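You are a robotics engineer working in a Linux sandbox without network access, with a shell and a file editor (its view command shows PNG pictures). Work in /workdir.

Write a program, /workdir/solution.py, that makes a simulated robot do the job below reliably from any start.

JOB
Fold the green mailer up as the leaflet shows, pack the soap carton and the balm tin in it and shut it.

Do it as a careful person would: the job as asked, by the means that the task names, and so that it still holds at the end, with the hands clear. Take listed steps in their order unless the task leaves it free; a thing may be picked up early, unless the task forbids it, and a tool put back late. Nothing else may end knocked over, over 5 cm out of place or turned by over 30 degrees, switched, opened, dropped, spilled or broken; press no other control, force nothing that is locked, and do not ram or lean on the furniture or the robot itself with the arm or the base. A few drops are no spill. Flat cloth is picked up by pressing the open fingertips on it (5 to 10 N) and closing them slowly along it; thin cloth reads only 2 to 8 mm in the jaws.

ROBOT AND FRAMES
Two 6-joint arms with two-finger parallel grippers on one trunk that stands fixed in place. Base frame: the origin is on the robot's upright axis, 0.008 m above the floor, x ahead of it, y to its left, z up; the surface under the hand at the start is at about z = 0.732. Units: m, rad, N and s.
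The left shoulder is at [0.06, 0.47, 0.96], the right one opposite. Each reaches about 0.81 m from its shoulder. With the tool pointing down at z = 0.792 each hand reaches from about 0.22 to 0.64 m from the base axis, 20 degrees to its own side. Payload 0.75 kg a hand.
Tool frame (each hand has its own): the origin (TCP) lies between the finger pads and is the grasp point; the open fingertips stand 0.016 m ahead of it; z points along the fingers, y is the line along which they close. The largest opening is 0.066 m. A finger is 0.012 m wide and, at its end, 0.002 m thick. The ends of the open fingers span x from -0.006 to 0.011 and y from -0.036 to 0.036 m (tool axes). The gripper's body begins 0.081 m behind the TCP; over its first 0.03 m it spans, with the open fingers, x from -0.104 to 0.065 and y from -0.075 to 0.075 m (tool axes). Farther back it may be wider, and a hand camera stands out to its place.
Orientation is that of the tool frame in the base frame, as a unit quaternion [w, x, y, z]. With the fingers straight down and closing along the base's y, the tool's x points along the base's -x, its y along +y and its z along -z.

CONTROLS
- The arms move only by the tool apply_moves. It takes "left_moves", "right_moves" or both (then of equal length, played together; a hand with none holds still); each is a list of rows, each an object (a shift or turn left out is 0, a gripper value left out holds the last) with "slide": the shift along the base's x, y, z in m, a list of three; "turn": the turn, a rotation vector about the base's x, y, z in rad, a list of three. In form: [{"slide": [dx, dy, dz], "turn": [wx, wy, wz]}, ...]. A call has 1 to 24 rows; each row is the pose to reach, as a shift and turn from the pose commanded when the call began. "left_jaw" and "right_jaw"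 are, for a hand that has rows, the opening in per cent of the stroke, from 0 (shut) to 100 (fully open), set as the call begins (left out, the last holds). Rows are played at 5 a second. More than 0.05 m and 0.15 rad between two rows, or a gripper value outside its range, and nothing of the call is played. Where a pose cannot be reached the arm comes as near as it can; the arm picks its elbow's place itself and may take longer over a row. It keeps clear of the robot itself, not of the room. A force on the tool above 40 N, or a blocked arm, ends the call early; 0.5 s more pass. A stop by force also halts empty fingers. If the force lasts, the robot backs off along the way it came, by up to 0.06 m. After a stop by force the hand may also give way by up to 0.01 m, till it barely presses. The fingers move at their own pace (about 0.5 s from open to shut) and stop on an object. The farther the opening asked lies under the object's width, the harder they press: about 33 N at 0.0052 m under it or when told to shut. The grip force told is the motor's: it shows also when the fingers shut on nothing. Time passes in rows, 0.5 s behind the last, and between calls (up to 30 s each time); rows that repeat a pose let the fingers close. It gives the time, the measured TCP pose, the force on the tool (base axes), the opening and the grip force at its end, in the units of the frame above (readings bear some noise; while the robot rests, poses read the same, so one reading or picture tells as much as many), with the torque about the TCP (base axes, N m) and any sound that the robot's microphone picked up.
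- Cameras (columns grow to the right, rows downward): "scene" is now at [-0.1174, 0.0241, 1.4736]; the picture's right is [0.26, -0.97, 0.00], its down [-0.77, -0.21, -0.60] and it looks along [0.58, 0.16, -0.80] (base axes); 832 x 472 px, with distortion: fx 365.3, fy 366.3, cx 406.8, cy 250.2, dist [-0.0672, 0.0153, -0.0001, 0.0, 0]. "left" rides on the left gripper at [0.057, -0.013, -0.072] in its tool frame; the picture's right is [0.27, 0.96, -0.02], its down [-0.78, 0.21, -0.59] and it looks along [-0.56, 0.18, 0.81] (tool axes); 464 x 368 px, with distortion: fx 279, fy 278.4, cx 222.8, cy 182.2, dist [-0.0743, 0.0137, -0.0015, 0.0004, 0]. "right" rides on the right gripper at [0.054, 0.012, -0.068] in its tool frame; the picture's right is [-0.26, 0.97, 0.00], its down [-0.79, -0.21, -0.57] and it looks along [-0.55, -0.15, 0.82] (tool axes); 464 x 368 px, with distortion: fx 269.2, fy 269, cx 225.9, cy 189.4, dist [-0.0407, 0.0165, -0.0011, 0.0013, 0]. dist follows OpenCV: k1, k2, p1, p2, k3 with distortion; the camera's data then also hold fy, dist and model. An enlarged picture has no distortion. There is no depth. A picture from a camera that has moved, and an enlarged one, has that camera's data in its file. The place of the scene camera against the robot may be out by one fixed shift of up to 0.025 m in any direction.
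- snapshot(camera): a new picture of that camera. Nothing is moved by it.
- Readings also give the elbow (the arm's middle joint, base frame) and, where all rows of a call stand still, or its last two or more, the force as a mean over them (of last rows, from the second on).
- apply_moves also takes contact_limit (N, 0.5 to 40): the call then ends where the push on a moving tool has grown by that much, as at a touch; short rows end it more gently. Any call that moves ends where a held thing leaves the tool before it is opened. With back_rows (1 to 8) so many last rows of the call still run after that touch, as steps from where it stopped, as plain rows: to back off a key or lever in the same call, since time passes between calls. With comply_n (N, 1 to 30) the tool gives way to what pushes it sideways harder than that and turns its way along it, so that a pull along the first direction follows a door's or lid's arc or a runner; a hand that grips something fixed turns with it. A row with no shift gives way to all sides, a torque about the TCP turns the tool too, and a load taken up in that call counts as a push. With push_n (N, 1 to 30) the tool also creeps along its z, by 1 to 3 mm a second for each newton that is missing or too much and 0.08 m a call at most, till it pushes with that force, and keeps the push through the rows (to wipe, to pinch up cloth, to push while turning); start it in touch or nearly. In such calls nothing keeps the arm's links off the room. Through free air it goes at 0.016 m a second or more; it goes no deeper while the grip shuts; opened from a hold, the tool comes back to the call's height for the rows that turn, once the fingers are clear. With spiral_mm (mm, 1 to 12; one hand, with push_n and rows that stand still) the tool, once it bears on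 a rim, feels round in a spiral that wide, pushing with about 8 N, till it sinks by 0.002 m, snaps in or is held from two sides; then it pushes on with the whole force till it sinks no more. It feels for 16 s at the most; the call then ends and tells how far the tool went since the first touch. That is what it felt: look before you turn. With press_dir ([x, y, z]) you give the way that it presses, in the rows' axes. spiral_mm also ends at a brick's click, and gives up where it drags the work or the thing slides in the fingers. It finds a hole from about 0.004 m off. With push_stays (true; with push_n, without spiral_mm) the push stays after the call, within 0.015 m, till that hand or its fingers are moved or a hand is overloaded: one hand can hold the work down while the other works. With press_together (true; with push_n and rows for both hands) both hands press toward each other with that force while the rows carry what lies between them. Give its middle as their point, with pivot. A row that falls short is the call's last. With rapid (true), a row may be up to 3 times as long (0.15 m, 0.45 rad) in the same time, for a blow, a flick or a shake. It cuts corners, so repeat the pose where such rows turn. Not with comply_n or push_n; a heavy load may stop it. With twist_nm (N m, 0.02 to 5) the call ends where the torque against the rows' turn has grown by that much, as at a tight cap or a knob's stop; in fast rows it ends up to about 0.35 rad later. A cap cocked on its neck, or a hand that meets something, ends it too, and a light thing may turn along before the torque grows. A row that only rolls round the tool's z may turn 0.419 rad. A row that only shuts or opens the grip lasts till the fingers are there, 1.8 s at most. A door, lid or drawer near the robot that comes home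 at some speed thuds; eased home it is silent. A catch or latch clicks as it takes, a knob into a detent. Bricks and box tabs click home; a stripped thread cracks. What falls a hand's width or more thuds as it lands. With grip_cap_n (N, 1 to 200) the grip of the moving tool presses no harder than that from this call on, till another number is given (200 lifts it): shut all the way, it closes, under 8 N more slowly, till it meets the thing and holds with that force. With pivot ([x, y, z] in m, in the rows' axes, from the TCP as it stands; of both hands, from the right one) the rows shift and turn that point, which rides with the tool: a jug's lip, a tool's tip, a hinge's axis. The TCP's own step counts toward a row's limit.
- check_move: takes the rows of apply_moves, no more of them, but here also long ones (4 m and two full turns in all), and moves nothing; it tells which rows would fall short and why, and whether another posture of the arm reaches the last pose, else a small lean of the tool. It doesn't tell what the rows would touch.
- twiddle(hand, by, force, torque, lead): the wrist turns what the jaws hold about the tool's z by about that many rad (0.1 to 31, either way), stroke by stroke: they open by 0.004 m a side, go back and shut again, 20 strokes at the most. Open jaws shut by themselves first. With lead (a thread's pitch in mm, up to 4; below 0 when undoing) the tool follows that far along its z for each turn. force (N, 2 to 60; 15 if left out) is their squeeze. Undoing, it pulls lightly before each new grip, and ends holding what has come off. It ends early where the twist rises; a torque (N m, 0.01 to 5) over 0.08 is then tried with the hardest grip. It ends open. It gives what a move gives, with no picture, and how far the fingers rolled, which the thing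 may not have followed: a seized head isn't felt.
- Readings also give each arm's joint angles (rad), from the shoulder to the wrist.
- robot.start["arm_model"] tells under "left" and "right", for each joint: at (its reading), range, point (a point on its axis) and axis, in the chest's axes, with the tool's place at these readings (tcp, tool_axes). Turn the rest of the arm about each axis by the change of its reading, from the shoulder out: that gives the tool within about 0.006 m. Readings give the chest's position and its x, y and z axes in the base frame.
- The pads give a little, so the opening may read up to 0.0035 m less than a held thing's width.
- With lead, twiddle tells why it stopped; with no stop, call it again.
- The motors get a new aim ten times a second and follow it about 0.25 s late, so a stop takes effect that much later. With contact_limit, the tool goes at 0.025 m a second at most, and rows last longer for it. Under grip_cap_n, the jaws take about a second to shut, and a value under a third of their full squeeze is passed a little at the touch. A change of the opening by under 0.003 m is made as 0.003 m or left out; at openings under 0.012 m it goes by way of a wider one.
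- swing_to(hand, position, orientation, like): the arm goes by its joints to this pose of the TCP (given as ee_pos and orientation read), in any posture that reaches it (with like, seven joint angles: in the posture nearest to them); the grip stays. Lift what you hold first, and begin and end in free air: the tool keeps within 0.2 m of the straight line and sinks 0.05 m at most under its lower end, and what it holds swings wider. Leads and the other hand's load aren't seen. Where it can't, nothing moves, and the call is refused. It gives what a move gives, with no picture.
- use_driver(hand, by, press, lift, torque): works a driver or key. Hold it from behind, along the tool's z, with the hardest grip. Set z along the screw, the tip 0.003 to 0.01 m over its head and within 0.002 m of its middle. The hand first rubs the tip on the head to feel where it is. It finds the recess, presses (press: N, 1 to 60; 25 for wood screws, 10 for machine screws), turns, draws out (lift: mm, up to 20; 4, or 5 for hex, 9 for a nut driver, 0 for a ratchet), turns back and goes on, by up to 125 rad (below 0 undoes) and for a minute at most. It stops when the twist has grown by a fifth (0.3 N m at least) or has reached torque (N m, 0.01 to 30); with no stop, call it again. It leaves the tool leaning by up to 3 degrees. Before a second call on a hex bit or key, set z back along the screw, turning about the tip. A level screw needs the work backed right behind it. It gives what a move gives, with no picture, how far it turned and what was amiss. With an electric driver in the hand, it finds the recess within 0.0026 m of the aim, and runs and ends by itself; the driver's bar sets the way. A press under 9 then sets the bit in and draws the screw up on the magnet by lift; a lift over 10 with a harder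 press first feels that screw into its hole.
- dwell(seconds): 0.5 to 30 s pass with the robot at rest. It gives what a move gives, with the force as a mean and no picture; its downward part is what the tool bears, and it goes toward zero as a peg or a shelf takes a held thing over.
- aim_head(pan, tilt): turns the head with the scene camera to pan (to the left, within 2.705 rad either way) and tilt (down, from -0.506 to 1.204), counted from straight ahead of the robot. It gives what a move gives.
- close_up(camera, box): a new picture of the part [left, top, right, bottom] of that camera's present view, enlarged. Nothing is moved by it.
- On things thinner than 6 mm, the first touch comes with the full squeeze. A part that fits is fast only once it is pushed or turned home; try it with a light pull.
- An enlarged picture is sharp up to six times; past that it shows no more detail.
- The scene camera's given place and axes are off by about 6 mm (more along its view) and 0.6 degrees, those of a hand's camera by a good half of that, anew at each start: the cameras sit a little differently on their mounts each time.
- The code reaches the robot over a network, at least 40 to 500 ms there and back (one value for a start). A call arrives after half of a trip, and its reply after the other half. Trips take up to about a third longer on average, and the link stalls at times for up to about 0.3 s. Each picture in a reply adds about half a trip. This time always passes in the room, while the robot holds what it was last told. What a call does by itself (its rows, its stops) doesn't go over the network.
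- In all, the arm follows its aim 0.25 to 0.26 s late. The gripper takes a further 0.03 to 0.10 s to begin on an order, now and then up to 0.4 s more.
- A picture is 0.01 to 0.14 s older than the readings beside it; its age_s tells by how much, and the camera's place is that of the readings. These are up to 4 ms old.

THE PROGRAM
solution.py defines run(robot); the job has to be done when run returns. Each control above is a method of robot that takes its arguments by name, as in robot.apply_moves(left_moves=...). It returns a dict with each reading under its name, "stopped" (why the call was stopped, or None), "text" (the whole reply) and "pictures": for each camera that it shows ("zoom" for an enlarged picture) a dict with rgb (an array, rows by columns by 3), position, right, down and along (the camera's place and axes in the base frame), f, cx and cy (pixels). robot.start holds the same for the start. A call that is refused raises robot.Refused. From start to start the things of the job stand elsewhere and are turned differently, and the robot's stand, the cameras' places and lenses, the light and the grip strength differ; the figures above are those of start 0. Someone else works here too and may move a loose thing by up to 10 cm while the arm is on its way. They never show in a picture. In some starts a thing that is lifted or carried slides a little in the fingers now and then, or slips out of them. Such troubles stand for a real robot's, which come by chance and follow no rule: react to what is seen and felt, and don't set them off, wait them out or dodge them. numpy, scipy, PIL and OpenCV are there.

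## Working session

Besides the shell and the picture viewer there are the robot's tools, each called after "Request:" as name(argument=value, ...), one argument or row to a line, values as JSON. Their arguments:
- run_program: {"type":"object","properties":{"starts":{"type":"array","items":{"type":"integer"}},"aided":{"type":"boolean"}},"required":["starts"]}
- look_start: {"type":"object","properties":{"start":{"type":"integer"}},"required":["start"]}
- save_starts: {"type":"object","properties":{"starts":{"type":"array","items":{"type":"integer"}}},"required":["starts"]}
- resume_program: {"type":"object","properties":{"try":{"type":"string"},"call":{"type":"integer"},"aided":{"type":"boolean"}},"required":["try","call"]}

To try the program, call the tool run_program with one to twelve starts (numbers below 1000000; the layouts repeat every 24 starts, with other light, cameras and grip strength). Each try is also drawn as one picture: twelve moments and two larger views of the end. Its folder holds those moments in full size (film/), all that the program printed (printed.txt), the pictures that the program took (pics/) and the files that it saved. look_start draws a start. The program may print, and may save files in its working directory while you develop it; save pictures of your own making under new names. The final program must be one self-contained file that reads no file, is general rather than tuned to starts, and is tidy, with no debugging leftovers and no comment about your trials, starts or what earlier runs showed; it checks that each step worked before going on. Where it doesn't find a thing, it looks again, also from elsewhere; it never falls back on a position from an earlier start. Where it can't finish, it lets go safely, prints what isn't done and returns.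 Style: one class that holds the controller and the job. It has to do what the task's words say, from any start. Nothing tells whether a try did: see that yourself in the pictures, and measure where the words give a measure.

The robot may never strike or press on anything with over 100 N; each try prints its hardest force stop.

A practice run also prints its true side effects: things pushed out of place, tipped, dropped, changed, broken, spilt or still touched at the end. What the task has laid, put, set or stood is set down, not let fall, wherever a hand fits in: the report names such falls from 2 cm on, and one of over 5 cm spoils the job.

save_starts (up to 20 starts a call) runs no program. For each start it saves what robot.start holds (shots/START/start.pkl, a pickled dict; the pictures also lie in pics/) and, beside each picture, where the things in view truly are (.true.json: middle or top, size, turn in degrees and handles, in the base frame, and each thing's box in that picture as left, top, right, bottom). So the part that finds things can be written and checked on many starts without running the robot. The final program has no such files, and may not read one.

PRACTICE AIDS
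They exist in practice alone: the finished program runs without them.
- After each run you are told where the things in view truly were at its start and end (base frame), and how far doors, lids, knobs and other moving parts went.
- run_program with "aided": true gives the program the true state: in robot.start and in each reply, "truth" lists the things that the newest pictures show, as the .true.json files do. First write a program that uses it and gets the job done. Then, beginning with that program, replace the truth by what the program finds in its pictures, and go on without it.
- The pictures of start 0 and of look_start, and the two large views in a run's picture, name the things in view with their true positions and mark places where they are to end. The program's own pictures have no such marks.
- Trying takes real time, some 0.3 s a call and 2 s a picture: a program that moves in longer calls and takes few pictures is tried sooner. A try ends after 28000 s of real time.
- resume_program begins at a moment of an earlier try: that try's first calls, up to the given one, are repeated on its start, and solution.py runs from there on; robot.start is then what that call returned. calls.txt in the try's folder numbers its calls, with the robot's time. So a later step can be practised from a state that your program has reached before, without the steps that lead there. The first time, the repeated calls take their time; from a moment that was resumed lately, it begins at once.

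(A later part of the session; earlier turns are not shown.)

```bash
cd /workdir && ls && cat mk && cat src/a_model.py
```

```text
__pycache__
dev
dry.py
fl.py
jobs
lg
mk
pics
runs
sh.py
shots
solution.py
src
src_old
start0
tmp
#!/bin/bash
# mk JOB [RUN MARK]
cd /workdir
cat src/a_model.py src/b_core.py src/c_job.py src/d_job.py src/z_dev.py jobs/$1.py > solution.py
if [ -n "$2" ]; then d=$(ls -d runs/$2_*); echo "SAVED='$(cat $d/mark_$3.txt)'" >> solution.py; echo "$(basename $d) call $(grep "===== $3\$" $d/log.txt | tail -1| cut -d' ' -f1)"; else echo "SAVED=None" >> solution.py; fi
python3 -m py_compile solution.py
"""Folds the green mailer, packs the soap carton and the balm tin in it and shuts it.

Lengths are in mm. The mailer's own axes: X to its right, Y toward its lid, Z up, from the middle of its base.
"""
import re
from functools import partial

import cv2
import numpy as np
from scipy.spatial.transform import Rotation

rad = np.radians
X, Y, Z = np.eye(3)
SIDE = {'left': -1, 'right': 1}
OTHER = {'left': 'right', 'right': 'left'}
OUTWARD = {'front': -Y, 'back': Y}
FOOT = {wall: 56.5 * out + 1.5 * Z for wall, out in OUTWARD.items()}
LID_HINGE = 56.5 * Y + 64.6 * Z
LOCKED = {'front ear': 90, 'back ear': 90, 'outer': 90, 'top': 81, 'inner': 99}
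NEAR = 290, 238, -84

SHOULDER = {'left': np.array([60., 470, 960]), 'right': np.array([60., -470, 960])}
UPPER_ARM, FOREARM, HAND = np.array([59.55, 0, 300]), 300., 199.8
TOOL_AXES = np.array([[0., 0, 1], [0, 1, 0], [-1, 0, 0]])
JOINT_LOW = np.array([-3.0, -1.78, .3, -3.0, .2, -3.0])
JOINT_HIGH = np.array([3.0, 1.2, 3.05, 3.0, 2.15, 3.0])
STICTION = np.array([2, 11, 7.5, 2.5, 3.6, 3.5]) / 1e3
SAG = np.array([0, 30, 36, 38, 20, 0]) / 1e6
STIFFNESS = np.array([120, 265, 250, 130, 170, 20]) * 1e3
STROKE, EMPTY = 66., .8
FINGERTIP = np.array([4., 0, 16])
FINGER_EDGES = np.array([[(14.4, 13.3, -9), (9.1, 3.1, 16)], [(8.1, .2, 16), (.6, .2, 16)], [(-.4, .2, 16), (-9.4, 2.7, -9)]])

# Parts of the estimated state: the mailer's place and turn, its creases, and the errors of cameras and arms.
POSE, FOLDS, SCENE = np.arange(4), np.arange(4, 20), np.arange(20, 26)
MOUNT = {'left': np.arange(26, 32), 'right': np.arange(32, 38)}
ARM = {'left': np.arange(38, 60), 'right': np.arange(60, 82)}


def require(condition, trouble):
    if not condition:
        raise RuntimeError(trouble)


def rot(vector):
    return cv2.Rodrigues(np.array(vector, float))[0]


def rotvec(matrix):
    return Rotation.from_matrix(matrix).as_rotvec()


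def unit(v):
    return v / np.linalg.norm(v, axis=-1, keepdims=True)


def toward(a, b, degrees):
    """The direction a turned toward the direction b."""
    return a * np.cos(rad(degrees)) + b * np.sin(rad(degrees))


def behind(pose, distance):
    """The pose drawn back along the fingers."""
    return pose[0] - distance * pose[1][:, 2], pose[1], 0 * Z


def forward(hand, q):
    """Place and axes of the TCP at the joint angles q, and the Jacobian."""
    R, p, axes, points = np.eye(3), SHOULDER[hand], [], []
    for angle, axis, link in zip(q - [0, 0, np.pi / 2, 0, 0, 0], (Z, Y, Y, X, Y, X),
                                 (0 * X, UPPER_ARM, FOREARM * X, 0 * X, 0 * X, HAND * X)):
        axes.append(R @ axis)
        points.append(p)
        R = R @ rot(axis * angle)
        p = p + R @ link
    return p, R @ TOOL_AXES, np.c_[np.cross(axes, p - points), axes].T


def inverse(hand, p, R):
    wrist = p - R[:, 2] * HAND - SHOULDER[hand]
    span, upper, bend = np.linalg.norm(wrist), np.linalg.norm(UPPER_ARM), np.arctan2(UPPER_ARM[0], UPPER_ARM[2])
    pan = np.arctan2(wrist[1], wrist[0])
    lift = np.arccos(wrist[2] / span) - bend - np.arccos(min(1, (upper ** 2 + span ** 2 - FOREARM ** 2) / (2 * upper * span)))
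    elbow = bend + np.arccos(min(1, (span ** 2 - upper ** 2 - FOREARM ** 2) / (2 * upper * FOREARM)))
    M = (rot(Z * pan) @ rot(Y * (lift + elbow - np.pi / 2))).T @ R @ TOOL_AXES.T
    return np.array([pan, lift, elbow, np.arctan2(M[1, 0], -M[2, 0]), np.arccos(np.clip(M[0, 0], -1, 1)),
                     np.arctan2(M[0, 1], M[0, 2])])


def error_modes(hand, p, R):
    """How the tool shifts and turns with local play, joint offsets, sag and the arm's seat on the trunk."""
    J = forward(hand, inverse(hand, p, R))[2]
    seat = np.eye(6)
    seat[:3, 3:] = np.cross(np.eye(3), p - SHOULDER[hand]).T
    return np.c_[np.diag([1.5] * 3 + [.005] * 3), J * [.015, .015, .015, .04, .03, .04],
                 (J * J[2])[:, 1:5] * 2e-5, seat * ([4] * 3 + [.012] * 3)]


def die_cut():
    """The panels of the flat blank: parent, a point on the crease, the crease's axis, outline."""
    def whole(half):
        return half + [(-x, y) for x, y in half[::-1] if x]
    panels = {
        'base': (None, (0, 0), X, whole([(93.2, -58), (93.2, 58)])),
        'front': ('base', (0, -56.5), -X, whole(
            [(0, -109), (5.5, -110.5), (9.5, -114.5), (11, -120), (91.5, -120), (91.5, -56.5)])),
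        'back': ('base', (0, 56.5), X, whole([(91.5, 56.5), (91.5, 119.8)])),
        'lid': ('back', (0, 119.6), X, whole([(83.3, 119.6), (83.3, 229.5)])),
        'tuck': ('lid', (0, 229.5), X, whole([(78, 229.5), (78, 262), (76.3, 271), (71.2, 279.2), (63, 284.3), (54, 286)]))}
    ear = [(90, 59), (139, 59), (143.8, 63.5), (143.8, 101.5), (119, 115.5), (90, 117.3)]
    wing = [(81.8, 122), (91, 124), (104, 130), (116, 140), (127, 153.5), (137, 168), (137, 203.5), (81.8, 222.9)]
    for side, s in SIDE.items():
        for name, parent, crease, outline in (
                ('front ear', 'front', 90, [(x, -y) for x, y in ear[::-1]]),
                ('back ear', 'back', 90, ear),
                ('wing', 'lid', 81.8, wing),
                ('outer', 'base', 93.2, [(93.2, -58.2), (157.7, -58.2), (157.7, 58.2), (93.2, 58.2)]),
                ('top', side + ' outer', 156.2, [(156.2, -54), (163.1, -54), (163.1, 54), (156.2, 54)]),
                ('inner', side + ' top', 163.1, [(163.1, -54), (225.7, -51), (225.7, 51), (163.1, 54)])):
            panels[f'{side} {name}'] = (parent, (s * crease, 0), -s * Y, [(s * x, y) for x, y in outline[::s]])
    return {name: (parent, np.array([*point, 0.]), axis, np.array(outline, float))
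            for name, (parent, point, axis, outline) in panels.items()}


def rim_samples(step=6):
    """Points along the panels' outlines: their panel, place and direction, and whether they lie on a cut edge."""
    rows = []
    for k, (name, (_, _, _, outline)) in enumerate(PANELS.items()):
        creases = [panel[1:3] for other, panel in PANELS.items() if panel[0] and name in (other, panel[0])]
        corners = np.c_[outline, np.zeros(len(outline))]
        for a, b in zip(corners, np.roll(corners, -1, 0)):
            n = int(np.linalg.norm(b - a) / step + .3)
            cut = all(np.abs(np.cross([a - point, b - point], axis)).max() > 2 for point, axis in creases)
            rows += [(k, *(a + (b - a) * (i + .5) / n), *unit(b - a), cut) for i in range(n)]
    rows = np.array(rows)
    return rows[:, 0].astype(int), rows[:, 1:4], rows[:, 4:7], rows[:, 7] > 0


PANELS = die_cut()
NAMES = list(PANELS)
CREASE = dict(zip(NAMES[1:], FOLDS))
RIM_PANEL, RIM, RIM_ALONG, RIM_CUT = rim_samples()
CORNERS = np.array([np.pad(panel[3], ((0, 12 - len(panel[3])), (0, 0)), 'edge') for panel in PANELS.values()])
STENCIL = np.array([cv2.fillPoly(np.zeros((700, 700), np.uint8), [np.int32((panel[3] + 350) * 16)], 1, shift=4)
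                    for panel in PANELS.values()], bool)


def panel_frames(pose, folds):
    """For each panel the turn and shift that take it from the flat blank to where it is."""
    frames = {'base': (rot(Z * rad(pose[3])), pose[:3] + 1.5 * Z)}
    for name, angle in zip(CREASE, folds):
        parent, point, axis, _ = PANELS[name]
        R, t = frames[parent]
        turned = R @ rot(axis * rad(angle))
        frames[name] = turned, t + (R - turned) @ point
    return [np.array(part) for part in zip(*frames.values())]


def cast(frames, eye, rays):
    """The panel that each ray meets first, or -1."""
    R, t = frames
    start = np.einsum('kj,kji->ki', eye - t, R)[:, None]
    way = rays @ R
    depth = -start[..., 2] / (way[..., 2] + 1e-12)
    spot = np.clip(start + depth[..., None] * way + 350.5, 0, 699).astype(int)
    hit = STENCIL[np.arange(len(R))[:, None], spot[..., 1], spot[..., 0]] & (depth > 0)
    return np.where(hit.any(0), np.where(hit, depth, np.inf).argmin(0), -1)


def project(pic, points):
    """Pixels of points given in the camera's axes."""
    x, y = (points[..., i] / np.maximum(points[..., 2], 1) for i in (0, 1))
    k1, k2, p1, p2, _ = pic.get('dist', [0] * 5)
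    r = x * x + y * y
    s = 1 + k1 * r + k2 * r * r
    x, y = x * s + 2 * p1 * x * y + p2 * (r + 2 * x * x), y * s + p1 * (r + 2 * y * y) + 2 * p2 * x * y
    pixels = np.stack([pic['f'] * x + pic['cx'], pic.get('fy', pic['f']) * y + pic['cy']], -1)
    return np.where(r[..., None] < 3, pixels, -1e3)


def unproject(pic, pixels):
    lens = np.array([[pic['f'], 0, pic['cx']], [0, pic.get('fy', pic['f']), pic['cy']], [0, 0, 1]])
    flat = cv2.undistortPoints(np.array(pixels, float).reshape(-1, 1, 2), lens, np.array(pic.get('dist', [0] * 5), float))
    return np.c_[flat[:, 0], np.ones(len(flat))]


def sample(image, pixels):
    pixels = pixels.astype(np.float32)
    return cv2.remap(image, pixels[..., 0], pixels[..., 1], cv2.INTER_LINEAR)


def blur(image, sigma):
    return cv2.GaussianBlur(image.astype(np.float32), (2 * int(2.5 * sigma) + 1,) * 2, sigma)


def smooth(pic):
    return blur(pic['rgb'], .8)


def card_score(rgb):
    """1 on green card, -1 on anything else that is bright, 0 on the dark robot."""
    red, green, blue = np.moveaxis(rgb, -1, 0)
    return np.where((green > 1.12 * red + 4) & (green > blue + 3), 1, np.where(rgb.max(-1) > 90, -1, 0)).astype(np.float32)


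def peak(score, slope, steps):
    """Where along each row the slope is steepest among the places that the score allows."""
    best = np.clip(score.argmax(1), 1, len(steps) - 2)
    a, b, c = (slope[np.arange(len(best)), best + i] for i in (-1, 0, 1))
    return steps[best] + (steps[1] - steps[0]) * np.clip((a - c) / (2 * np.minimum(a - 2 * b + c, -1e-6)), -1, 1)


def rim_points(frames, eye, which=slice(None)):
    """Points of the panels' outlines on the faces turned to the eye, and which faces these are."""
    R, t = (part[RIM_PANEL[which]] for part in frames)
    points = np.einsum('nij,nj->ni', R, RIM[which]) + t
    face = np.sign(((eye - points) * R[:, :, 2]).sum(1))[:, None]
    return points + 1.5 * R[:, :, 2] * face, face


def rim_in_view(pic, frames, eye, axes):
    """The rim samples that the camera sees: their numbers, pixels, and the outline's outward normal per mm of rim."""
    points, face = rim_points(frames, eye)
    R = frames[0][RIM_PANEL]
    along = np.einsum('nij,nj->ni', R, RIM_ALONG)
    pixels = project(pic, (points - eye) @ axes)
    normal = (project(pic, (points + along - eye) @ axes) - pixels)[:, ::-1] * [-1, 1] * face
    inside = points - 1.5 * R[:, :, 2] * face + 3 * np.cross(R[:, :, 2], along)
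    k = np.flatnonzero((pixels > 4).all(1) & (pixels + 5 < pic['rgb'].shape[1::-1]).all(1)
                       & ((points - eye) @ axes[:, 2] > 30) & (cast(frames, eye, inside - eye) == RIM_PANEL))
    return k, pixels[k], normal[k]


def likeness(pic, eye, axes):
    """A function that scores a state of the mailer by the green that it covers and the lines that it explains."""
    shrink = min(1, 600 / pic['f'])
    rgb = cv2.resize(smooth(pic), None, fx=shrink, fy=shrink, interpolation=cv2.INTER_AREA)
    card, light = card_score(rgb), np.log(rgb + 15)
    redness, square = light[..., 0] - light[..., 1], np.ones((5, 5))
    lines = sum((across + 1j * down) ** 2 for down, across in map(np.gradient, (redness, .5 * light[..., 1])))
    lines *= cv2.dilate(np.float32(card > 0), square) / (np.abs(lines) + .05 ** 2)
    lines = blur(lines.real, 1.3) + 1j * blur(lines.imag, 1.3)
    around = cv2.morphologyEx(redness, cv2.MORPH_OPEN, square)
    cuts = blur(np.clip(5 * (redness - around) - .4, 0, 1) * (around < -.15) - .12 * cv2.erode(np.float32(card > 0), square), 1.8)

    def score(state):
        R, t = frames = panel_frames(state[POSE], state[FOLDS])
        covered, crowd = np.zeros((2, *card.shape), np.float32)
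        for outline in project(pic, (np.einsum('kij,knj->kni', R[:, :, :2], CORNERS) + t[:, None] - eye) @ axes):
            cv2.fillPoly(covered, [np.int32(outline * shrink * 16)], 1, shift=4)
        k, pixels, normal = rim_in_view(pic, frames, eye, axes)
        (u, v), normal = np.int32(pixels * shrink + .5).T, 6 * shrink * normal @ [1, -1j]
        length = np.abs(normal)
        np.add.at(crowd, (v, u), length)
        evidence = 7 * (lines[v, u] * normal ** 2 / length).real + 14 * cuts[v, u] * RIM_CUT[k] * length
        return (card * covered).sum() + (evidence / np.maximum(1, 6 * blur(crowd, 2.5)[v, u])).sum()
    return score


def find_edges(pic, frames, eye, axes, reach):
    """Rim samples where the green is seen to end, with that pixel and the outline's normal there."""
    k, pixels, normal = rim_in_view(pic, frames, eye, axes)
    if not len(k):
        return k, pixels, normal
    scale = np.maximum(1, pic['f'] / ((rim_points(frames, eye, k)[0] - eye) @ axes[:, 2]))[:, None]
    normal = unit(normal)
    within, beyond = (cast(frames, eye, unproject(pic, pixels + gap * scale * normal) @ axes.T) for gap in (-3, 4.5))
    steps = np.arange(-reach - 5, reach + 5.1, .5)
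    rgb = sample(smooth(pic), pixels[:, None] + steps[:, None] * normal[:, None])
    green, card = rgb[..., 1] - rgb[..., 0], card_score(rgb)
    drop = green[:, 8:-12] - green[:, 12:-8]
    ends = (card[:, 4:-16] > 0) & ((card[:, 14:-6] < 0) | (card[:, 20:] < 0))
    score = np.where(ends, drop, 0) * (1 - .3 * np.abs(steps[10:-10]) / reach)
    seen = pixels + peak(score, drop, steps[10:-10])[:, None] * normal
    good = (score.max(1) > 8) & (within == RIM_PANEL[k]) & (RIM_CUT[k] | (beyond < 0))
    return k[good], seen[good], (normal / scale)[good]
```

```bash
cd /workdir && cat src/b_core.py
```

```text
class MailerPacker:
    """Keeps one estimate of the mailer and of the robot's own errors, and works from it."""

    def __init__(self, robot):
        self.robot = robot
        self.reading = robot.start
        self.state = np.zeros(82)
        self.state[POSE] = 0, 0, 732, 0
        self.cov = np.diag(np.r_[100, 100, 15, 30, [.1] * 16, [15] * 3, [.012] * 3,
                                 ([2.5, 2.5, 3.5] + [.005] * 3) * 2, [1] * 44] ** 2.)
        self.scene = robot.start['pictures']['scene']
        self.doubt, self.loose, self.holds = np.zeros(82), set(), {}
        self.goal, self.command, self.joints, self.drift, self.trim = {}, {}, {}, {}, {}
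        for hand in SIDE:
            self.trim[hand] = np.zeros(6)
            self.resume(hand)

    # Estimate

    def read_pose(self, hand):
        return (np.array(self.reading[hand + '_ee_pos']) * 1000,
                Rotation.from_quat(np.roll(self.reading[hand + '_orientation'], -1)).as_matrix())

    def true_pose(self, hand):
        p, R = self.read_pose(hand)
        error = error_modes(hand, p, R) @ self.state[ARM[hand]]
        return p + error[:3], rot(error[3:]) @ R

    def opening(self, hand):
        return self.reading[hand + '_gripper_width'] * 1000

    def fold(self, name):
        return self.state[CREASE[name]]

    def box_axes(self):
        return rot(Z * rad(self.state[3]))

    def world(self, point):
        return self.state[:3] + self.box_axes() @ point

    def local(self, point):
        return (point - self.state[:3]) @ self.box_axes()

    def panel(self, name, point, state=None):
        """Where a point of the flat blank now is in the mailer's frame, and its panel's axes."""
        R, t = (part[NAMES.index(name)] for part in panel_frames(np.zeros(4), (self.state if state is None else state)[FOLDS]))
        return R @ point + t, R

    def view(self, camera, pic):
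        """A picture, its camera's place and axes as a function of the state, and the parts of the state in that."""
        eye, axes = np.array(pic['position']) * 1000, np.c_[pic['right'], pic['down'], pic['along']]
        if camera == 'scene':
            return pic, lambda x: (eye + x[SCENE[:3]], rot(x[SCENE[3:]]) @ axes), SCENE
        p, R = self.read_pose(camera)
        modes = error_modes(camera, p, R)

        def place(x):
            error, mount = modes @ x[ARM[camera]], x[MOUNT[camera]]
            tool = rot(error[3:]) @ R
            return p + error[:3] + tool @ ((eye - p) @ R + mount[:3]), tool @ rot(mount[3:]) @ R.T @ axes
        return pic, place, np.r_[MOUNT[camera], ARM[camera]]

    def picture(self, camera):
        return self.view(camera, self.robot.snapshot(camera=camera)['pictures'][camera])

    def close_up(self, points, margin):
        eye, axes = self.view('scene', self.scene)[1](self.state)
        pixels = project(self.scene, (points - eye) @ axes)
        size = self.scene['rgb'].shape[1::-1]
        box = np.r_[np.clip(pixels.min(0) - margin, 0, size), np.clip(pixels.max(0) + margin, 0, size)]
        return self.view('scene', self.robot.close_up(camera='scene', box=box.astype(int).tolist())['pictures']['zoom'])

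    def update(self, match, parts, reaches):
        """Robust iterated Kalman update; match(reach) seeks edges and gives their misfit as a function of the state."""
        prior, known = self.state.copy(), np.linalg.inv(self.cov)
        for reach in reaches:
            misfit = match(reach)
            start, r = self.state.copy(), misfit(self.state)
            J = np.zeros((len(r), len(start)))
            for i in parts:
                J[:, i] = (misfit(start + 1e-5 * np.eye(len(start))[i]) - r) / 1e-5
            for scale in np.linspace(reach / 3, reach / 6, 5):
                weight = 1 / (1 + ((r + J @ (self.state - start)) / scale) ** 2) / (reach / 3) ** 2
                total = known + (J.T * weight) @ J
                self.state = start - np.linalg.solve(total, (J.T * weight) @ r + known @ (start - prior))
        self.cov = np.linalg.inv(total)
        return np.abs(misfit(self.state)) < 1.2

    def fit_fingers(self, hand, pic):
        """Finds how the hand's camera sits on its mount from the open fingers' outlines."""
        p, R = self.read_pose(hand)
        eye, axes = (np.array(pic['position']) * 1000 - p) @ R, R.T @ np.c_[pic['right'], pic['down'], pic['along']]
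        edges = FINGER_EDGES + Y * self.opening(hand) / 2
        edges = np.r_[edges, edges[:, ::-1] * [1, -1, 1]]
        along = np.repeat(edges[:, 1] - edges[:, 0], 8, 0)
        points = np.repeat(edges[:, 0], 8, 0) + along * np.tile(np.linspace(.12, .88, 8), len(edges))[:, None]

        def pixels(x, points):
            return project(pic, (points - eye - x[MOUNT[hand][:3]]) @ rot(x[MOUNT[hand][3:]]) @ axes)

        def match(reach):
            at = pixels(self.state, points)
            normal = unit((pixels(self.state, points + .01 * along) - at)[:, ::-1] * [-1, 1])
            steps = np.arange(-reach - 1, reach + 1.1, .5)
            light = sample(smooth(pic).max(2), at[:, None] + steps[:, None] * normal[:, None])
            rise = light[:, 4:] - light[:, :-4]
            seen = at + peak(rise / (40 + np.minimum.accumulate(light[:, ::-1], 1)[:, :3:-1]), rise, steps[2:-2])[:, None] * normal
            return lambda x: ((pixels(x, points) - seen) * normal).sum(1)
        return self.update(match, MOUNT[hand], (25, 20, 10, 5, 3)).mean() > .7

    def fit_mailer(self, view, reaches):
        """Fits the state to the mailer's edges in a picture, unless too few of them agree."""
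        pic, place, parts = view

        def match(reach):
            k, seen, normal = find_edges(pic, panel_frames(self.state[POSE], self.state[FOLDS]), *place(self.state), reach)

            def misfit(x):
                eye, axes = place(x)
                points = rim_points(panel_frames(x[POSE], x[FOLDS]), eye, k)[0]
                return ((project(pic, (points - eye) @ axes) - seen) * normal).sum(1)
            return misfit
        before = self.state, self.cov
        fits = self.update(match, [*POSE, *self.loose, *parts], reaches)
        if fits.sum() < max(25, .55 * len(fits)):
            self.state, self.cov = before
            return False
        return True

    def seek_mailer(self, turns):
        """Searches the table for the place where the mailer, folded as it is, covers the most green."""
        pic, place, _ = view = self.picture('scene')
        eye, axes = place(self.state)
        score = card_score(smooth(pic))
        R, t = panel_frames(np.zeros(4), self.state[FOLDS])
        k, y, x = np.nonzero(STENCIL[:, 14::16, 14::16])
        points = np.einsum('nij,nj->ni', R[k], np.c_[x * 16 - 336, y * 16 - 336, 0 * k]) + t[k]
        spots = np.array([(x, y, self.state[2]) for x in range(150, 620, 12) for y in range(-250, 480, 12)])
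        sums = np.array([sample(score, project(pic, (spots[:, None] + points @ rot(Z * rad(turn)).T - eye) @ axes)).sum(1)
                         for turn in turns])
        turn, spot = np.unravel_index(sums.argmax(), sums.shape)
        self.state[POSE] = *spots[spot], turns[turn]
        self.cov[POSE, POSE] += np.square([30, 30, 0, 15])
        require(self.fit_mailer(view, (12, 8, 5, 3)), 'the mailer is not to be seen')

    def scan_mailer(self, view):
        """Tries each uncertain part of the state over its range and keeps what best explains the picture."""
        picture, expected = likeness(view[0], *view[1](self.state)), self.state.copy()
        parts = np.flatnonzero(self.doubt)

        def score(x):
            return picture(x) - 40 * np.square((x - expected)[parts] / self.doubt[parts]).sum()

        def climb(x):
            for which, wide in ((parts[:3], True), (parts, True), (parts[:3], False), (parts, True), (parts, False)):
                for i in which:
                    step = 2 if i == POSE[3] else 4
                    tries = np.tile(x, (61 if wide else 5, 1))
                    tries[:, i] += step * (np.arange(-30, 31) if wide else np.arange(-2, 3) / 3)
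                    x = max(tries[np.abs(tries[:, i] - expected[i]) < 3 * self.doubt[i]], key=score)
            return x
        self.state = climb(expected)
        if picture(expected) < .9 * picture(self.state):
            self.state = max([self.state] + [climb(expected + lean * np.minimum(self.doubt, 12)) for lean in (-1, 1)], key=score)

    def expect(self, folds, doubt=10):
        """Notes what a step should have done to the creases; those beyond doubt are locked."""
        for name, angle in folds.items():
            self.state[CREASE[name]], self.doubt[CREASE[name]] = angle, doubt
            (self.loose.add if doubt else self.loose.discard)(CREASE[name])

    def look(self, hand=None, reach=20):
        """Finds the mailer anew with the scene camera, and then how a hand stands to it."""
        self.doubt[POSE] = 13, 13, 0, 4
        for i in self.loose:
            self.doubt[i] = max(self.doubt[i], 8)
        for _ in range(5):
            before = self.state[POSE]
            view = self.close_up(rim_points(panel_frames(before, self.state[FOLDS]), Z)[0], 25)
            self.scan_mailer(view)
            if (np.abs(self.state[POSE] - before) <= 2 * self.doubt[POSE]).all():
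                break
        self.cov += np.diag(np.minimum(self.doubt, 5) ** 2)
        self.doubt[:] = 0
        require(self.fit_mailer(view, (5, 4, 3)), 'the mailer is not where it should be')
        if hand:
            self.cov[ARM[hand][:6], ARM[hand][:6]] += .3 ** 2
            self.fit_mailer(self.picture(hand), np.geomspace(reach, 3, 6).round())

    # Motion

    def at(self, point, pointing, closing, finger=0., force=(0, 0, 0)):
        """The pose that puts the fingertips (or the one at tool y = finger) at a point of the mailer's frame."""
        z = unit(pointing)
        y = unit(closing - z * (z @ closing))
        R = self.box_axes() @ np.c_[np.cross(y, z), y, z]
        return self.world(point) - R @ (FINGERTIP + finger * Y), R, self.box_axes() @ force

    def posture(self, hand, p, R):
        """The joint readings at which the tool truly has this pose."""
        error = np.zeros(6)
        for _ in range(2):
            error = error_modes(hand, p - error[:3], rot(-error[3:]) @ R) @ self.state[ARM[hand]]
        return inverse(hand, p - error[:3], rot(-error[3:]) @ R)

    def order(self, hand, p, R, force):
        """The command that brings the soft joints to this pose and presses there with this force."""
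        q = self.posture(hand, p, R)
        J = forward(hand, q)[2]
        q = q + self.trim[hand] + force @ J[:3] / STIFFNESS
        self.drift[hand] = np.clip(self.drift[hand] + (q - self.joints[hand]) / .003, -1, 1)
        self.joints[hand] = q
        return forward(hand, q + STICTION * self.drift[hand] + SAG * J[2])[:2]

    def resume(self, hand):
        """Takes up the hand where it stands."""
        self.goal[hand] = *self.true_pose(hand), np.zeros(3)
        self.joints[hand], self.drift[hand] = inverse(hand, *self.read_pose(hand)) + self.trim[hand], np.zeros(6)
        self.command[hand] = self.order(hand, *self.goal[hand])

    def move(self, ways, speed=120., jaws=None, **options):
        """Takes each hand through its poses, in step with the other."""
        rows = [{hand: self.goal[hand] for hand in ways}]
        for poses in zip(*ways.values()):
            legs = {hand: (start, (p - start[0], rotvec(R @ start[1].T), force - start[2]))
                    for (hand, start), (p, R, force) in zip(rows[-1].items(), poses)}
            n = 1 + int(5 * max((np.linalg.norm(leg, axis=1) / [speed, min(.6, speed / 120), 25]).max() for _, leg in legs.values()))
            rows += [{hand: (p + s * shift, rot(s * turn) @ R, force + s * push)
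                      for hand, ((p, R, force), (shift, turn, push)) in legs.items()} for s in np.arange(1, n + 1) / n]
        del rows[0]
        while rows:
            for hand in ways:
                (p0, R0), orders = self.command[hand], [self.order(hand, *row[hand]) for row in rows[:24]]
                options[hand + '_moves'] = [{'slide': ((p - p0) / 1000).tolist(), 'turn': rotvec(R @ R0.T).tolist()}
                                            for p, R in orders]
                self.command[hand], self.goal[hand] = orders[-1], rows[:24][-1][hand]
                if jaws is not None:
                    options[hand + '_jaw'] = 100 * jaws / STROKE
            self.reading = self.robot.apply_moves(**options)
            stop = self.reading['stopped']
            if stop:
                for hand in ways:
                    self.resume(hand)
                require('left the tool' in stop, stop)
            require('out of reach' not in self.reading['text'], 'a pose is out of reach')
            del rows[:int(re.search(r'row (\d+)', stop)[1]) if stop else 24]

    def go(self, hand, *way, **options):
        self.move({hand: way or [self.goal[hand]]}, **options)

    def settle(self, hand, *way, **options):
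        """Moves through free air and trims out what the joints lag behind."""
        self.go(hand, *way, **options)
        self.trim[hand] += .8 * (self.posture(hand, *self.goal[hand][:2]) - inverse(hand, *self.read_pose(hand)))

    def swing(self, hand, pose, **options):
        """Goes to a pose by the joints."""
        a, b = inverse(hand, *self.goal[hand][:2]), inverse(hand, *pose[:2])
        way = [(*forward(hand, q)[:2], 0 * Z) for q in np.linspace(a, b, int(np.abs(b - a).max() / .08) + 2)[1:]]
        self.settle(hand, *way, speed=200, **options)

    def shifted(self, hand, shift):
        return self.goal[hand][0] + self.box_axes() @ shift, self.goal[hand][1], 0 * Z
```

```bash
cd /workdir && cat src/c_job.py src/d_job.py
```

```text
    def turned(self, hand, point, axis, degrees, press=0):
        """The way on which the hand turns about an axis through a point of the mailer's frame."""
        p, R, _ = self.goal[hand]
        point, axis = self.world(point), self.box_axes() @ axis
        turns = [rot(axis * rad(angle)) for angle in np.linspace(0, degrees, int(abs(degrees) / 10) + 2)[1:]]
        return [(point + turn @ (p - point), turn @ R, -press * Z) for turn in turns]

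    def span(self, hand, point):
        """The level way, in the mailer's axes, from the hand's shoulder to a point."""
        return (point - self.local(SHOULDER[hand])) * [1, 1, 0]

    def jaws(self, hand, width):
        self.go(hand, *[self.goal[hand]] * 4, jaws=width, grip_cap_n=200)

    def withdraw(self, hand, back, up=10):
        """Draws the fingers back along themselves, then lifts the hand."""
        shift = -back * self.goal[hand][1][:, 2] @ self.box_axes()
        self.go(hand, self.shifted(hand, 3 * Z), self.shifted(hand, shift), self.shifted(hand, shift + up * Z))

    def park(self, hand):
        self.let_go(hand)
        self.swing(hand, (np.array([330., 110 - 330 * SIDE[hand], 960]), np.c_[-X, Y, -Z], 0 * Z))

    # Holds

    def take(self, hand, name, grip, clear, width=50):
        """Shuts the fingers on a panel; grip() gives the pose, and the fingers are free so far back from it."""
        if self.holds.get(hand, [None])[0] == name:
            return
        self.let_go(hand)
        self.swing(hand, behind(grip(), clear + 35), jaws=width)
        self.look(hand)
        self.settle(hand, behind(grip(), clear))
        self.holds[hand] = name, clear, .7 * width
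        self.go(hand, grip(), speed=60)
        self.jaws(hand, 0)
        require(self.opening(hand) > EMPTY, f'the fingers missed the {name}')

    def let_go(self, hand):
        if hand in self.holds:
            _, clear, width = self.holds.pop(hand)
            if width:
                self.jaws(hand, width)
            self.withdraw(hand, clear + 35)

    def brace(self, hand, point, slope):
        """Holds the mailer down with shut fingertips."""
        self.let_go(hand)
        axes = toward(-SIDE[hand] * X, -Z, slope), -SIDE[hand] * Y
        self.swing(hand, behind(self.at(point + 70 * Z, *axes), 40), jaws=0)
        self.settle(hand, self.at(point + 15 * Z, *axes))
        self.holds[hand] = 'brace', 35, 0
        self.go(hand, self.at(point, *axes), self.at(point, *axes, force=-12 * Z), speed=40)

    def carry(self, x, y, turn):
        """Slides the gripped mailer over the table."""
        held = {hand: (self.local(self.goal[hand][0]), self.box_axes().T @ self.goal[hand][1]) for hand in self.holds}
        ways = {hand: [] for hand in held}
        for self.state[POSE] in np.linspace(self.state[POSE], [x, y, self.state[2], turn], 6):
            for hand, (p, R) in held.items():
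                ways[hand].append((self.world(p), self.box_axes() @ R, 0 * Z))
        self.move(ways, speed=60)
        require(min(map(self.opening, held)) > EMPTY, 'the mailer slipped from the fingers')

    def take_wall(self, hand, wall, x=40, slope=50, least=80):
        """Grips the front or back wall by its rim, from the hand's own side, and stands it upright."""
        s, out = SIDE[hand], OUTWARD[wall]

        def grip():
            up = toward(out, Z, max(self.fold(wall), least))
            return self.at(FOOT[wall] + s * x * X + 39 * up, toward(-s * X, -up, slope), s * np.cross(X, up))
        self.take(hand, wall + ' wall', grip, 45)
        self.expect({wall: max(self.fold(wall), least)})
        self.bend_wall(hand, wall, 90)

    def bend_wall(self, hand, wall, angle, press=2):
        self.go(hand, *self.turned(hand, FOOT[wall], np.cross(OUTWARD[wall], Z), angle - self.fold(wall), press), speed=70)
        self.expect({wall: angle})

    def crease_wall(self, hand, wall):
        """Holds the gripped wall so far past upright that it springs back to upright."""
        self.bend_wall(hand, wall, 144)
        self.robot.dwell(seconds=20)
        self.bend_wall(hand, wall, 90)
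        require(self.opening(hand) > EMPTY, f'the {wall} wall slipped from the fingers')

    # Flaps that lie flat

    def flap_pose(self, crease, out, tilt, height=0, press=0, gap=STROKE, closing=1):
        """The pose with one fingertip on a point and the other farther out, tipped over by tilt."""
        return self.at(crease + (3 + height) * Z, toward(-Z, out, tilt), closing * out, -closing * gap / 2, -press * Z)

    def lift_flap(self, name, crease, out, width, angle, closing=1):
        """Lifts a flat flap: one finger presses on its crease, the other on its edge, and the hand tips over."""
        def pose(*args, **kwargs):
            return self.flap_pose(crease + place * out, out, *args, closing=closing, **kwargs)
        hand, place = 'left', -3
        self.let_go(hand)
        self.swing(hand, pose(0, 90), jaws=STROKE)
        for _ in range(8):
            self.look(hand)
            rest = self.fold(name)
            if rest > angle:
                return
            place = max(-3, width * np.cos(rad(rest)) + 4 - STROKE)
            self.settle(hand, pose(-2, 70), pose(-2, 10), speed=80)
            self.go(hand, pose(-2), pose(-2, press=12), speed=30)
            gap = width * np.cos(rad(rest)) - place
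            self.go(hand, *[pose(-2, press=12, gap=gap)] * 3, jaws=gap - 20, grip_cap_n=7)
            gap = self.opening(hand)
            self.go(hand, *[pose(tilt, press=12, gap=gap) for tilt in np.linspace(10, 47, 4)])
            self.robot.dwell(seconds=5)
            self.go(hand, *[pose(47, 8, gap=gap)] * 4, jaws=min(STROKE, gap + 20))
            self.go(hand, pose(37, 40), pose(0, 70), jaws=STROKE)
            self.expect({name: rest + 15}, 15)
        raise RuntimeError(f'the {name} flap would not come up')

    def seize_flap(self, name, crease, out, width):
        """Lifts a flap and shuts the fingers on it, which stands it upright."""
        hand, pose = 'left', partial(self.flap_pose, crease - 3 * out, out, 0)
        self.lift_flap(name, crease, out, width, 45)
        self.settle(hand, pose(70), pose(10), speed=80)
        self.holds[hand] = name, 40, 50
        self.go(hand, pose(), pose(press=10), speed=30)
        for gap in (54, 42, 32, 22, 12, 0):
            self.go(hand, *[pose(press=10, gap=gap)] * 3, jaws=gap, grip_cap_n=8)
        require(EMPTY < self.opening(hand) < 10, f'the fingers did not get the {name} flap')
        self.jaws(hand, 0)
        self.expect({name: 90})

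    # The steps of the job

    def calibrate(self):
        """Finds the mailer, and learns from views of it how far cameras and arms are out."""
        self.seek_mailer(np.arange(-180, 180, 8))
        for hand in SIDE:
            self.fit_fingers(hand, self.robot.start['pictures'][hand])
            self.look(hand, 40)
        for hand in SIDE:
            span = self.span(hand, 60 * Y)
            out = unit(span)
            point = 60 * Y - span + out * np.clip(span @ out - 90, 300, 540)
            for height, turn, lean in ((160, 0, 0), (140, 35, 25), (140, -35, -25)):
                across = np.cross(Z, rot(Z * rad(turn)) @ out)
                self.swing(hand, self.at(point + height * Z, toward(toward(-Z, out, 10), across, lean), across), jaws=STROKE)
                self.look(hand, 40)
            self.park(hand)

    def fetch(self):
        """Draws the mailer near by its left flap if its far end is out of reach."""
        if np.linalg.norm(self.span('left', 260 * Y)) > 570:
            self.seize_flap('left inner', -163.1 * X, -X, 62.6)
            self.carry(*NEAR)
            self.go('left', *self.turned('left', -163.1 * X + 1.5 * Z, Y, -45, 2))
            self.let_go('left')
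            self.expect({'left inner': 35}, 15)
            self.look()
            require(np.linalg.norm(self.span('left', 260 * Y)) < 570, 'the mailer is still out of reach')

    def lift_back(self):
        """Swings the lid over by its tuck, which brings the back wall up far enough to be gripped."""
        self.seize_flap('tuck', 229.5 * Y, Y, 56.5)
        self.carry(*NEAR)
        self.look()
        self.brace('right', np.array([108, -5, 3.]), 42)
        self.go('left', *[self.at(FOOT['back'] + 172 * toward(Y, Z, angle), toward(-Z, Y, max(0, angle - 40) * .3), Y)
                          for angle in [*range(5, 121, 5), 120, 120, *range(115, 54, -5)]], speed=100)
        self.let_go('right')
        self.carry(395, 235, -95)
        self.let_go('left')
        self.expect({'back': 48, 'lid': 8, 'tuck': 30})
        self.look()
        require(self.fold('back') > 30, 'the back wall did not come up')

    def fold_front(self):
        self.brace('right', np.array([150, 0, 3.]), 55)
        self.lift_flap('front', np.array([-25, -56.5, 0]), -Y, 63.5, 48, -1)
        self.take_wall('left', 'front', 25, 90, 68)
        self.let_go('right')
        self.crease_wall('left', 'front')

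    def fold_back(self):
        self.take_wall('left', 'front')
        self.carry(375, 228, -112)
        self.take_wall('right', 'back', 115, 55, 50)
        self.park('left')
        self.crease_wall('right', 'back')
        self.carry(375, 228, -95)
        self.let_go('right')
        self.expect({'front': 86, 'back': 86})
        self.look()
        require(self.fold('back') > 70, 'the back wall does not stay up')

    def sweep(self, hand, name, hinge, slope, skew=0):
        """Sweeps an ear or a wing round with shut fingertips, so far past square that it springs back to square."""
        side = SIDE[hand] * X

        def pose(angle, radius=39):
            point, axes = self.panel(PANELS[name][0], PANELS[name][1] + hinge * Y)
            point += radius * toward(side, axes[:, 2], angle) + 4 * toward(side, axes[:, 2], angle - 90)
            ahead = toward(-side, Y, np.interp(angle, (30, 100), (0, skew)))
            return self.at(point, toward(ahead, -Z, slope), np.cross(Z, ahead))
        self.let_go(hand)
        self.swing(hand, behind(pose(-32, 45), 70), jaws=0)
        self.look()
        self.settle(hand, behind(pose(-32, 45), 35))
        self.go(hand, pose(-32, 45), *map(pose, np.linspace(0, 153, 11)), speed=70)
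        self.robot.dwell(seconds=8)
        self.go(hand, *map(pose, np.linspace(153, 60, 6)), pose(35, 80), behind(pose(35, 90), 50), speed=70)
        self.expect({name: 80}, 30)
        self.look()
        require(self.fold(name) > 62, f'the {name} does not stay folded')

    def fold_ear(self, hand, wall):
        self.take_wall(OTHER[hand], 'front')
        self.sweep(hand, f'{hand} {wall} ear', 88 * OUTWARD[wall][1], 47, 42 if wall == 'back' else -8)

    def side_pose(self, hand, point, slope=90, gap=0, press=0):
        """The pose for work on a side wall, with the lower or inner fingertip at the point."""
        pointing = toward(toward(-SIDE[hand] * X, -Z, slope), Y, 25 * max(0, slope / 45 - 1))
        return self.at(point, pointing, np.cross(Y, pointing), SIDE[hand] * gap / 2, -press * Z)

    def under_side(self, hand, angle, slope=30, gap=0):
        side = SIDE[hand] * X
        return self.side_pose(hand, 95 * side + 95 * toward(side, Z, angle), slope, gap)

    def take_side(self, hand):
        self.take(hand, 'side wall', lambda: self.side_pose(hand, 90 * SIDE[hand] * X - 8 * Y + 38 * Z), 50, 40)

    def lift_side(self, hand):
        """The other hand tips the mailer, so that this one gets under the side flap and bends it up."""
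        side, vise = SIDE[hand] * X, OTHER[hand]
        level = self.goal[vise]
        self.let_go(hand)
        self.swing(hand, self.side_pose(hand, 255 * side + 90 * Z, 30), jaws=0)
        self.go(vise, *self.turned(vise, -93 * side, np.cross(side, Z), 24))
        self.settle(hand, self.side_pose(hand, 225 * side + 64 * Z, 30))
        self.go(hand, self.under_side(hand, 40), speed=60)
        self.go(vise, *self.turned(vise, -93 * side, np.cross(side, Z), -24), level, speed=50)
        self.expect({hand + ' outer': 35, hand + ' inner': self.fold(hand + ' inner') + 10})

    def roll_side(self, hand):
        """Stands a side wall up, rolls its inner half over the ears and presses it home."""
        side = SIDE[hand] * X
        self.go(hand, self.under_side(hand, 50), speed=60)
        self.go(hand, self.under_side(hand, 60, 35, STROKE), self.under_side(hand, 75, 45, STROKE), jaws=STROKE)
        way = [self.side_pose(hand, 88 * side + 66 * Z + 38 * toward(Z, -side, angle), slope, STROKE)
               for angle, slope in ((30, 65), (60, 78), (90, 90), (115, 90))]
        self.go(hand, self.under_side(hand, 90, 55, STROKE), *way, self.side_pose(hand, 57 * side + 32 * Z, 90, STROKE), speed=45)
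        self.holds[hand] = 'side wall', 70, 30
        for gap, height in ((54, 20), (44, 13), (30, 13), (14, 13), (0, 13)):
            self.go(hand, *[self.side_pose(hand, 90 * side + height * Z)] * 3, jaws=gap, grip_cap_n=200)
        self.go(hand, self.side_pose(hand, 90 * side + 12 * Z, press=22), speed=30)
        self.go(hand, self.side_pose(hand, 90 * side + 10 * Z))
        self.expect({f'{hand} {part}': angle for part, angle in LOCKED.items()}, 0)

    def fold_right_side(self):
        def ear():
            return self.at(self.panel('left back ear', [-113, 95, 0])[0], toward(-Z, Y, self.fold('back') - 65), X)
        self.take_wall('left', 'front')
        self.carry(372, 230, -80)
        self.lift_side('right')
        self.holds['right'] = 'side flap', 50, 0
        self.carry(372, 120, -90)
        self.take('left', 'back ear', ear, 40, 40)
        self.bend_wall('left', 'back', 88, 6)
        self.look()
        self.roll_side('right')

    def fold_left_side(self):
        self.take_side('right')
        self.lift_side('left')
        self.look()
        self.roll_side('left')
        self.expect({'front': 89.5, 'back': 89.5}, 0)

    def lid_grip(self, hand, x, along, tuck=None):
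        """The pose that holds the tuck, or with along < 0 the lid, from the hand's own side."""
        folds = self.state.copy()
        if tuck is not None:
            folds[CREASE['tuck']] = tuck
        s = SIDE[hand]
        point, axes = self.panel('tuck' if along > 0 else 'lid', [s * x, 229.5 + along, 0], folds)
        return self.at(point, -s * X, -s * axes[:, 2])

    def take_tuck(self, hand, x=62, along=42):
        self.take(hand, 'tuck', lambda: self.lid_grip(hand, x, along), 75, 28)

    def fold_tuck(self):
        if abs(self.state[3] + 88) > 10:
            self.take_side('left')
            self.carry(350, 120, -88)
        self.take('left', 'lid', lambda: self.lid_grip('left', 68, -42), 85, 40)
        self.go('left', *self.turned('left', LID_HINGE, X, -8 - self.fold('lid')))
        self.expect({'lid': -8})
        self.take_tuck('right', 55, 36)
        self.go('right', *[self.lid_grip('right', 55, 36, angle) for angle in np.linspace(self.fold('tuck'), 145, 14)])
        self.robot.dwell(seconds=10)
        self.go('right', *[self.lid_grip('right', 55, 36, angle) for angle in np.linspace(145, 85, 6)])
        self.expect({'tuck': 85, 'right wing': -10})
        require(self.opening('right') > EMPTY, 'the tuck slipped from the fingers')

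    def fold_wing(self, hand):
        self.take_tuck(OTHER[hand])
        self.sweep(hand, hand + ' wing', 178, 22)

    def shut(self):
        """Cups the lid's edge, pinches the tuck in so that it passes the front wall, and presses the lid home."""
        def pose(lid, below, tilt, gap=STROKE, off=1.5, press=0):
            pointing = toward(-Z, Y, tilt)
            point = LID_HINGE + (109.9 - below) * toward(Z, -Y, lid) + off * toward(Y, Z, lid)
            return self.at(point, pointing, np.cross(X, pointing), gap / 2, -press * Z)
        hand = 'left'
        self.let_go(hand)
        self.withdraw(hand, 0, 60)
        self.look()
        lid = min(self.fold('lid'), 46)
        tilt = np.interp(lid, (10, 46), (-25, -2))
        self.swing(hand, behind(pose(lid, 14, tilt, off=8), 60), jaws=STROKE)
        self.settle(hand, behind(pose(lid, 14, tilt, off=8), 25))
        self.go(hand, pose(lid, 14, tilt, off=6), speed=40)
        for angle, below, tilt in ((18, 22, -22), (32, 32, -14), (46, 42, -2)):
            if angle >= lid:
                self.settle(hand, pose(angle, below, tilt), speed=40)
        for gap, tilt in ((58, 2), (50, 6)):
            self.go(hand, *[pose(47, 42, tilt, gap)] * 2, jaws=gap)
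        self.settle(hand, pose(57, 42, 14, 50), speed=40)
        self.go(hand, pose(70, 42, 22, 50), speed=40)
        self.go(hand, pose(73, 42, 10), pose(75, 42, 0), jaws=STROKE)
        self.go(hand, pose(82, 42, -5), pose(90, 42, -10), pose(90, 42, -10, press=12), speed=40)
        self.robot.dwell(seconds=15)
        self.go(hand, pose(90, 42, -10, off=10), pose(90, 42, -10, off=80))
        self.expect({'lid': 80, 'tuck': 88}, 20)
        for hand in SIDE:
            self.park(hand)
        self.look()
        require(self.fold('lid') > 84, 'the lid does not stay shut')
```

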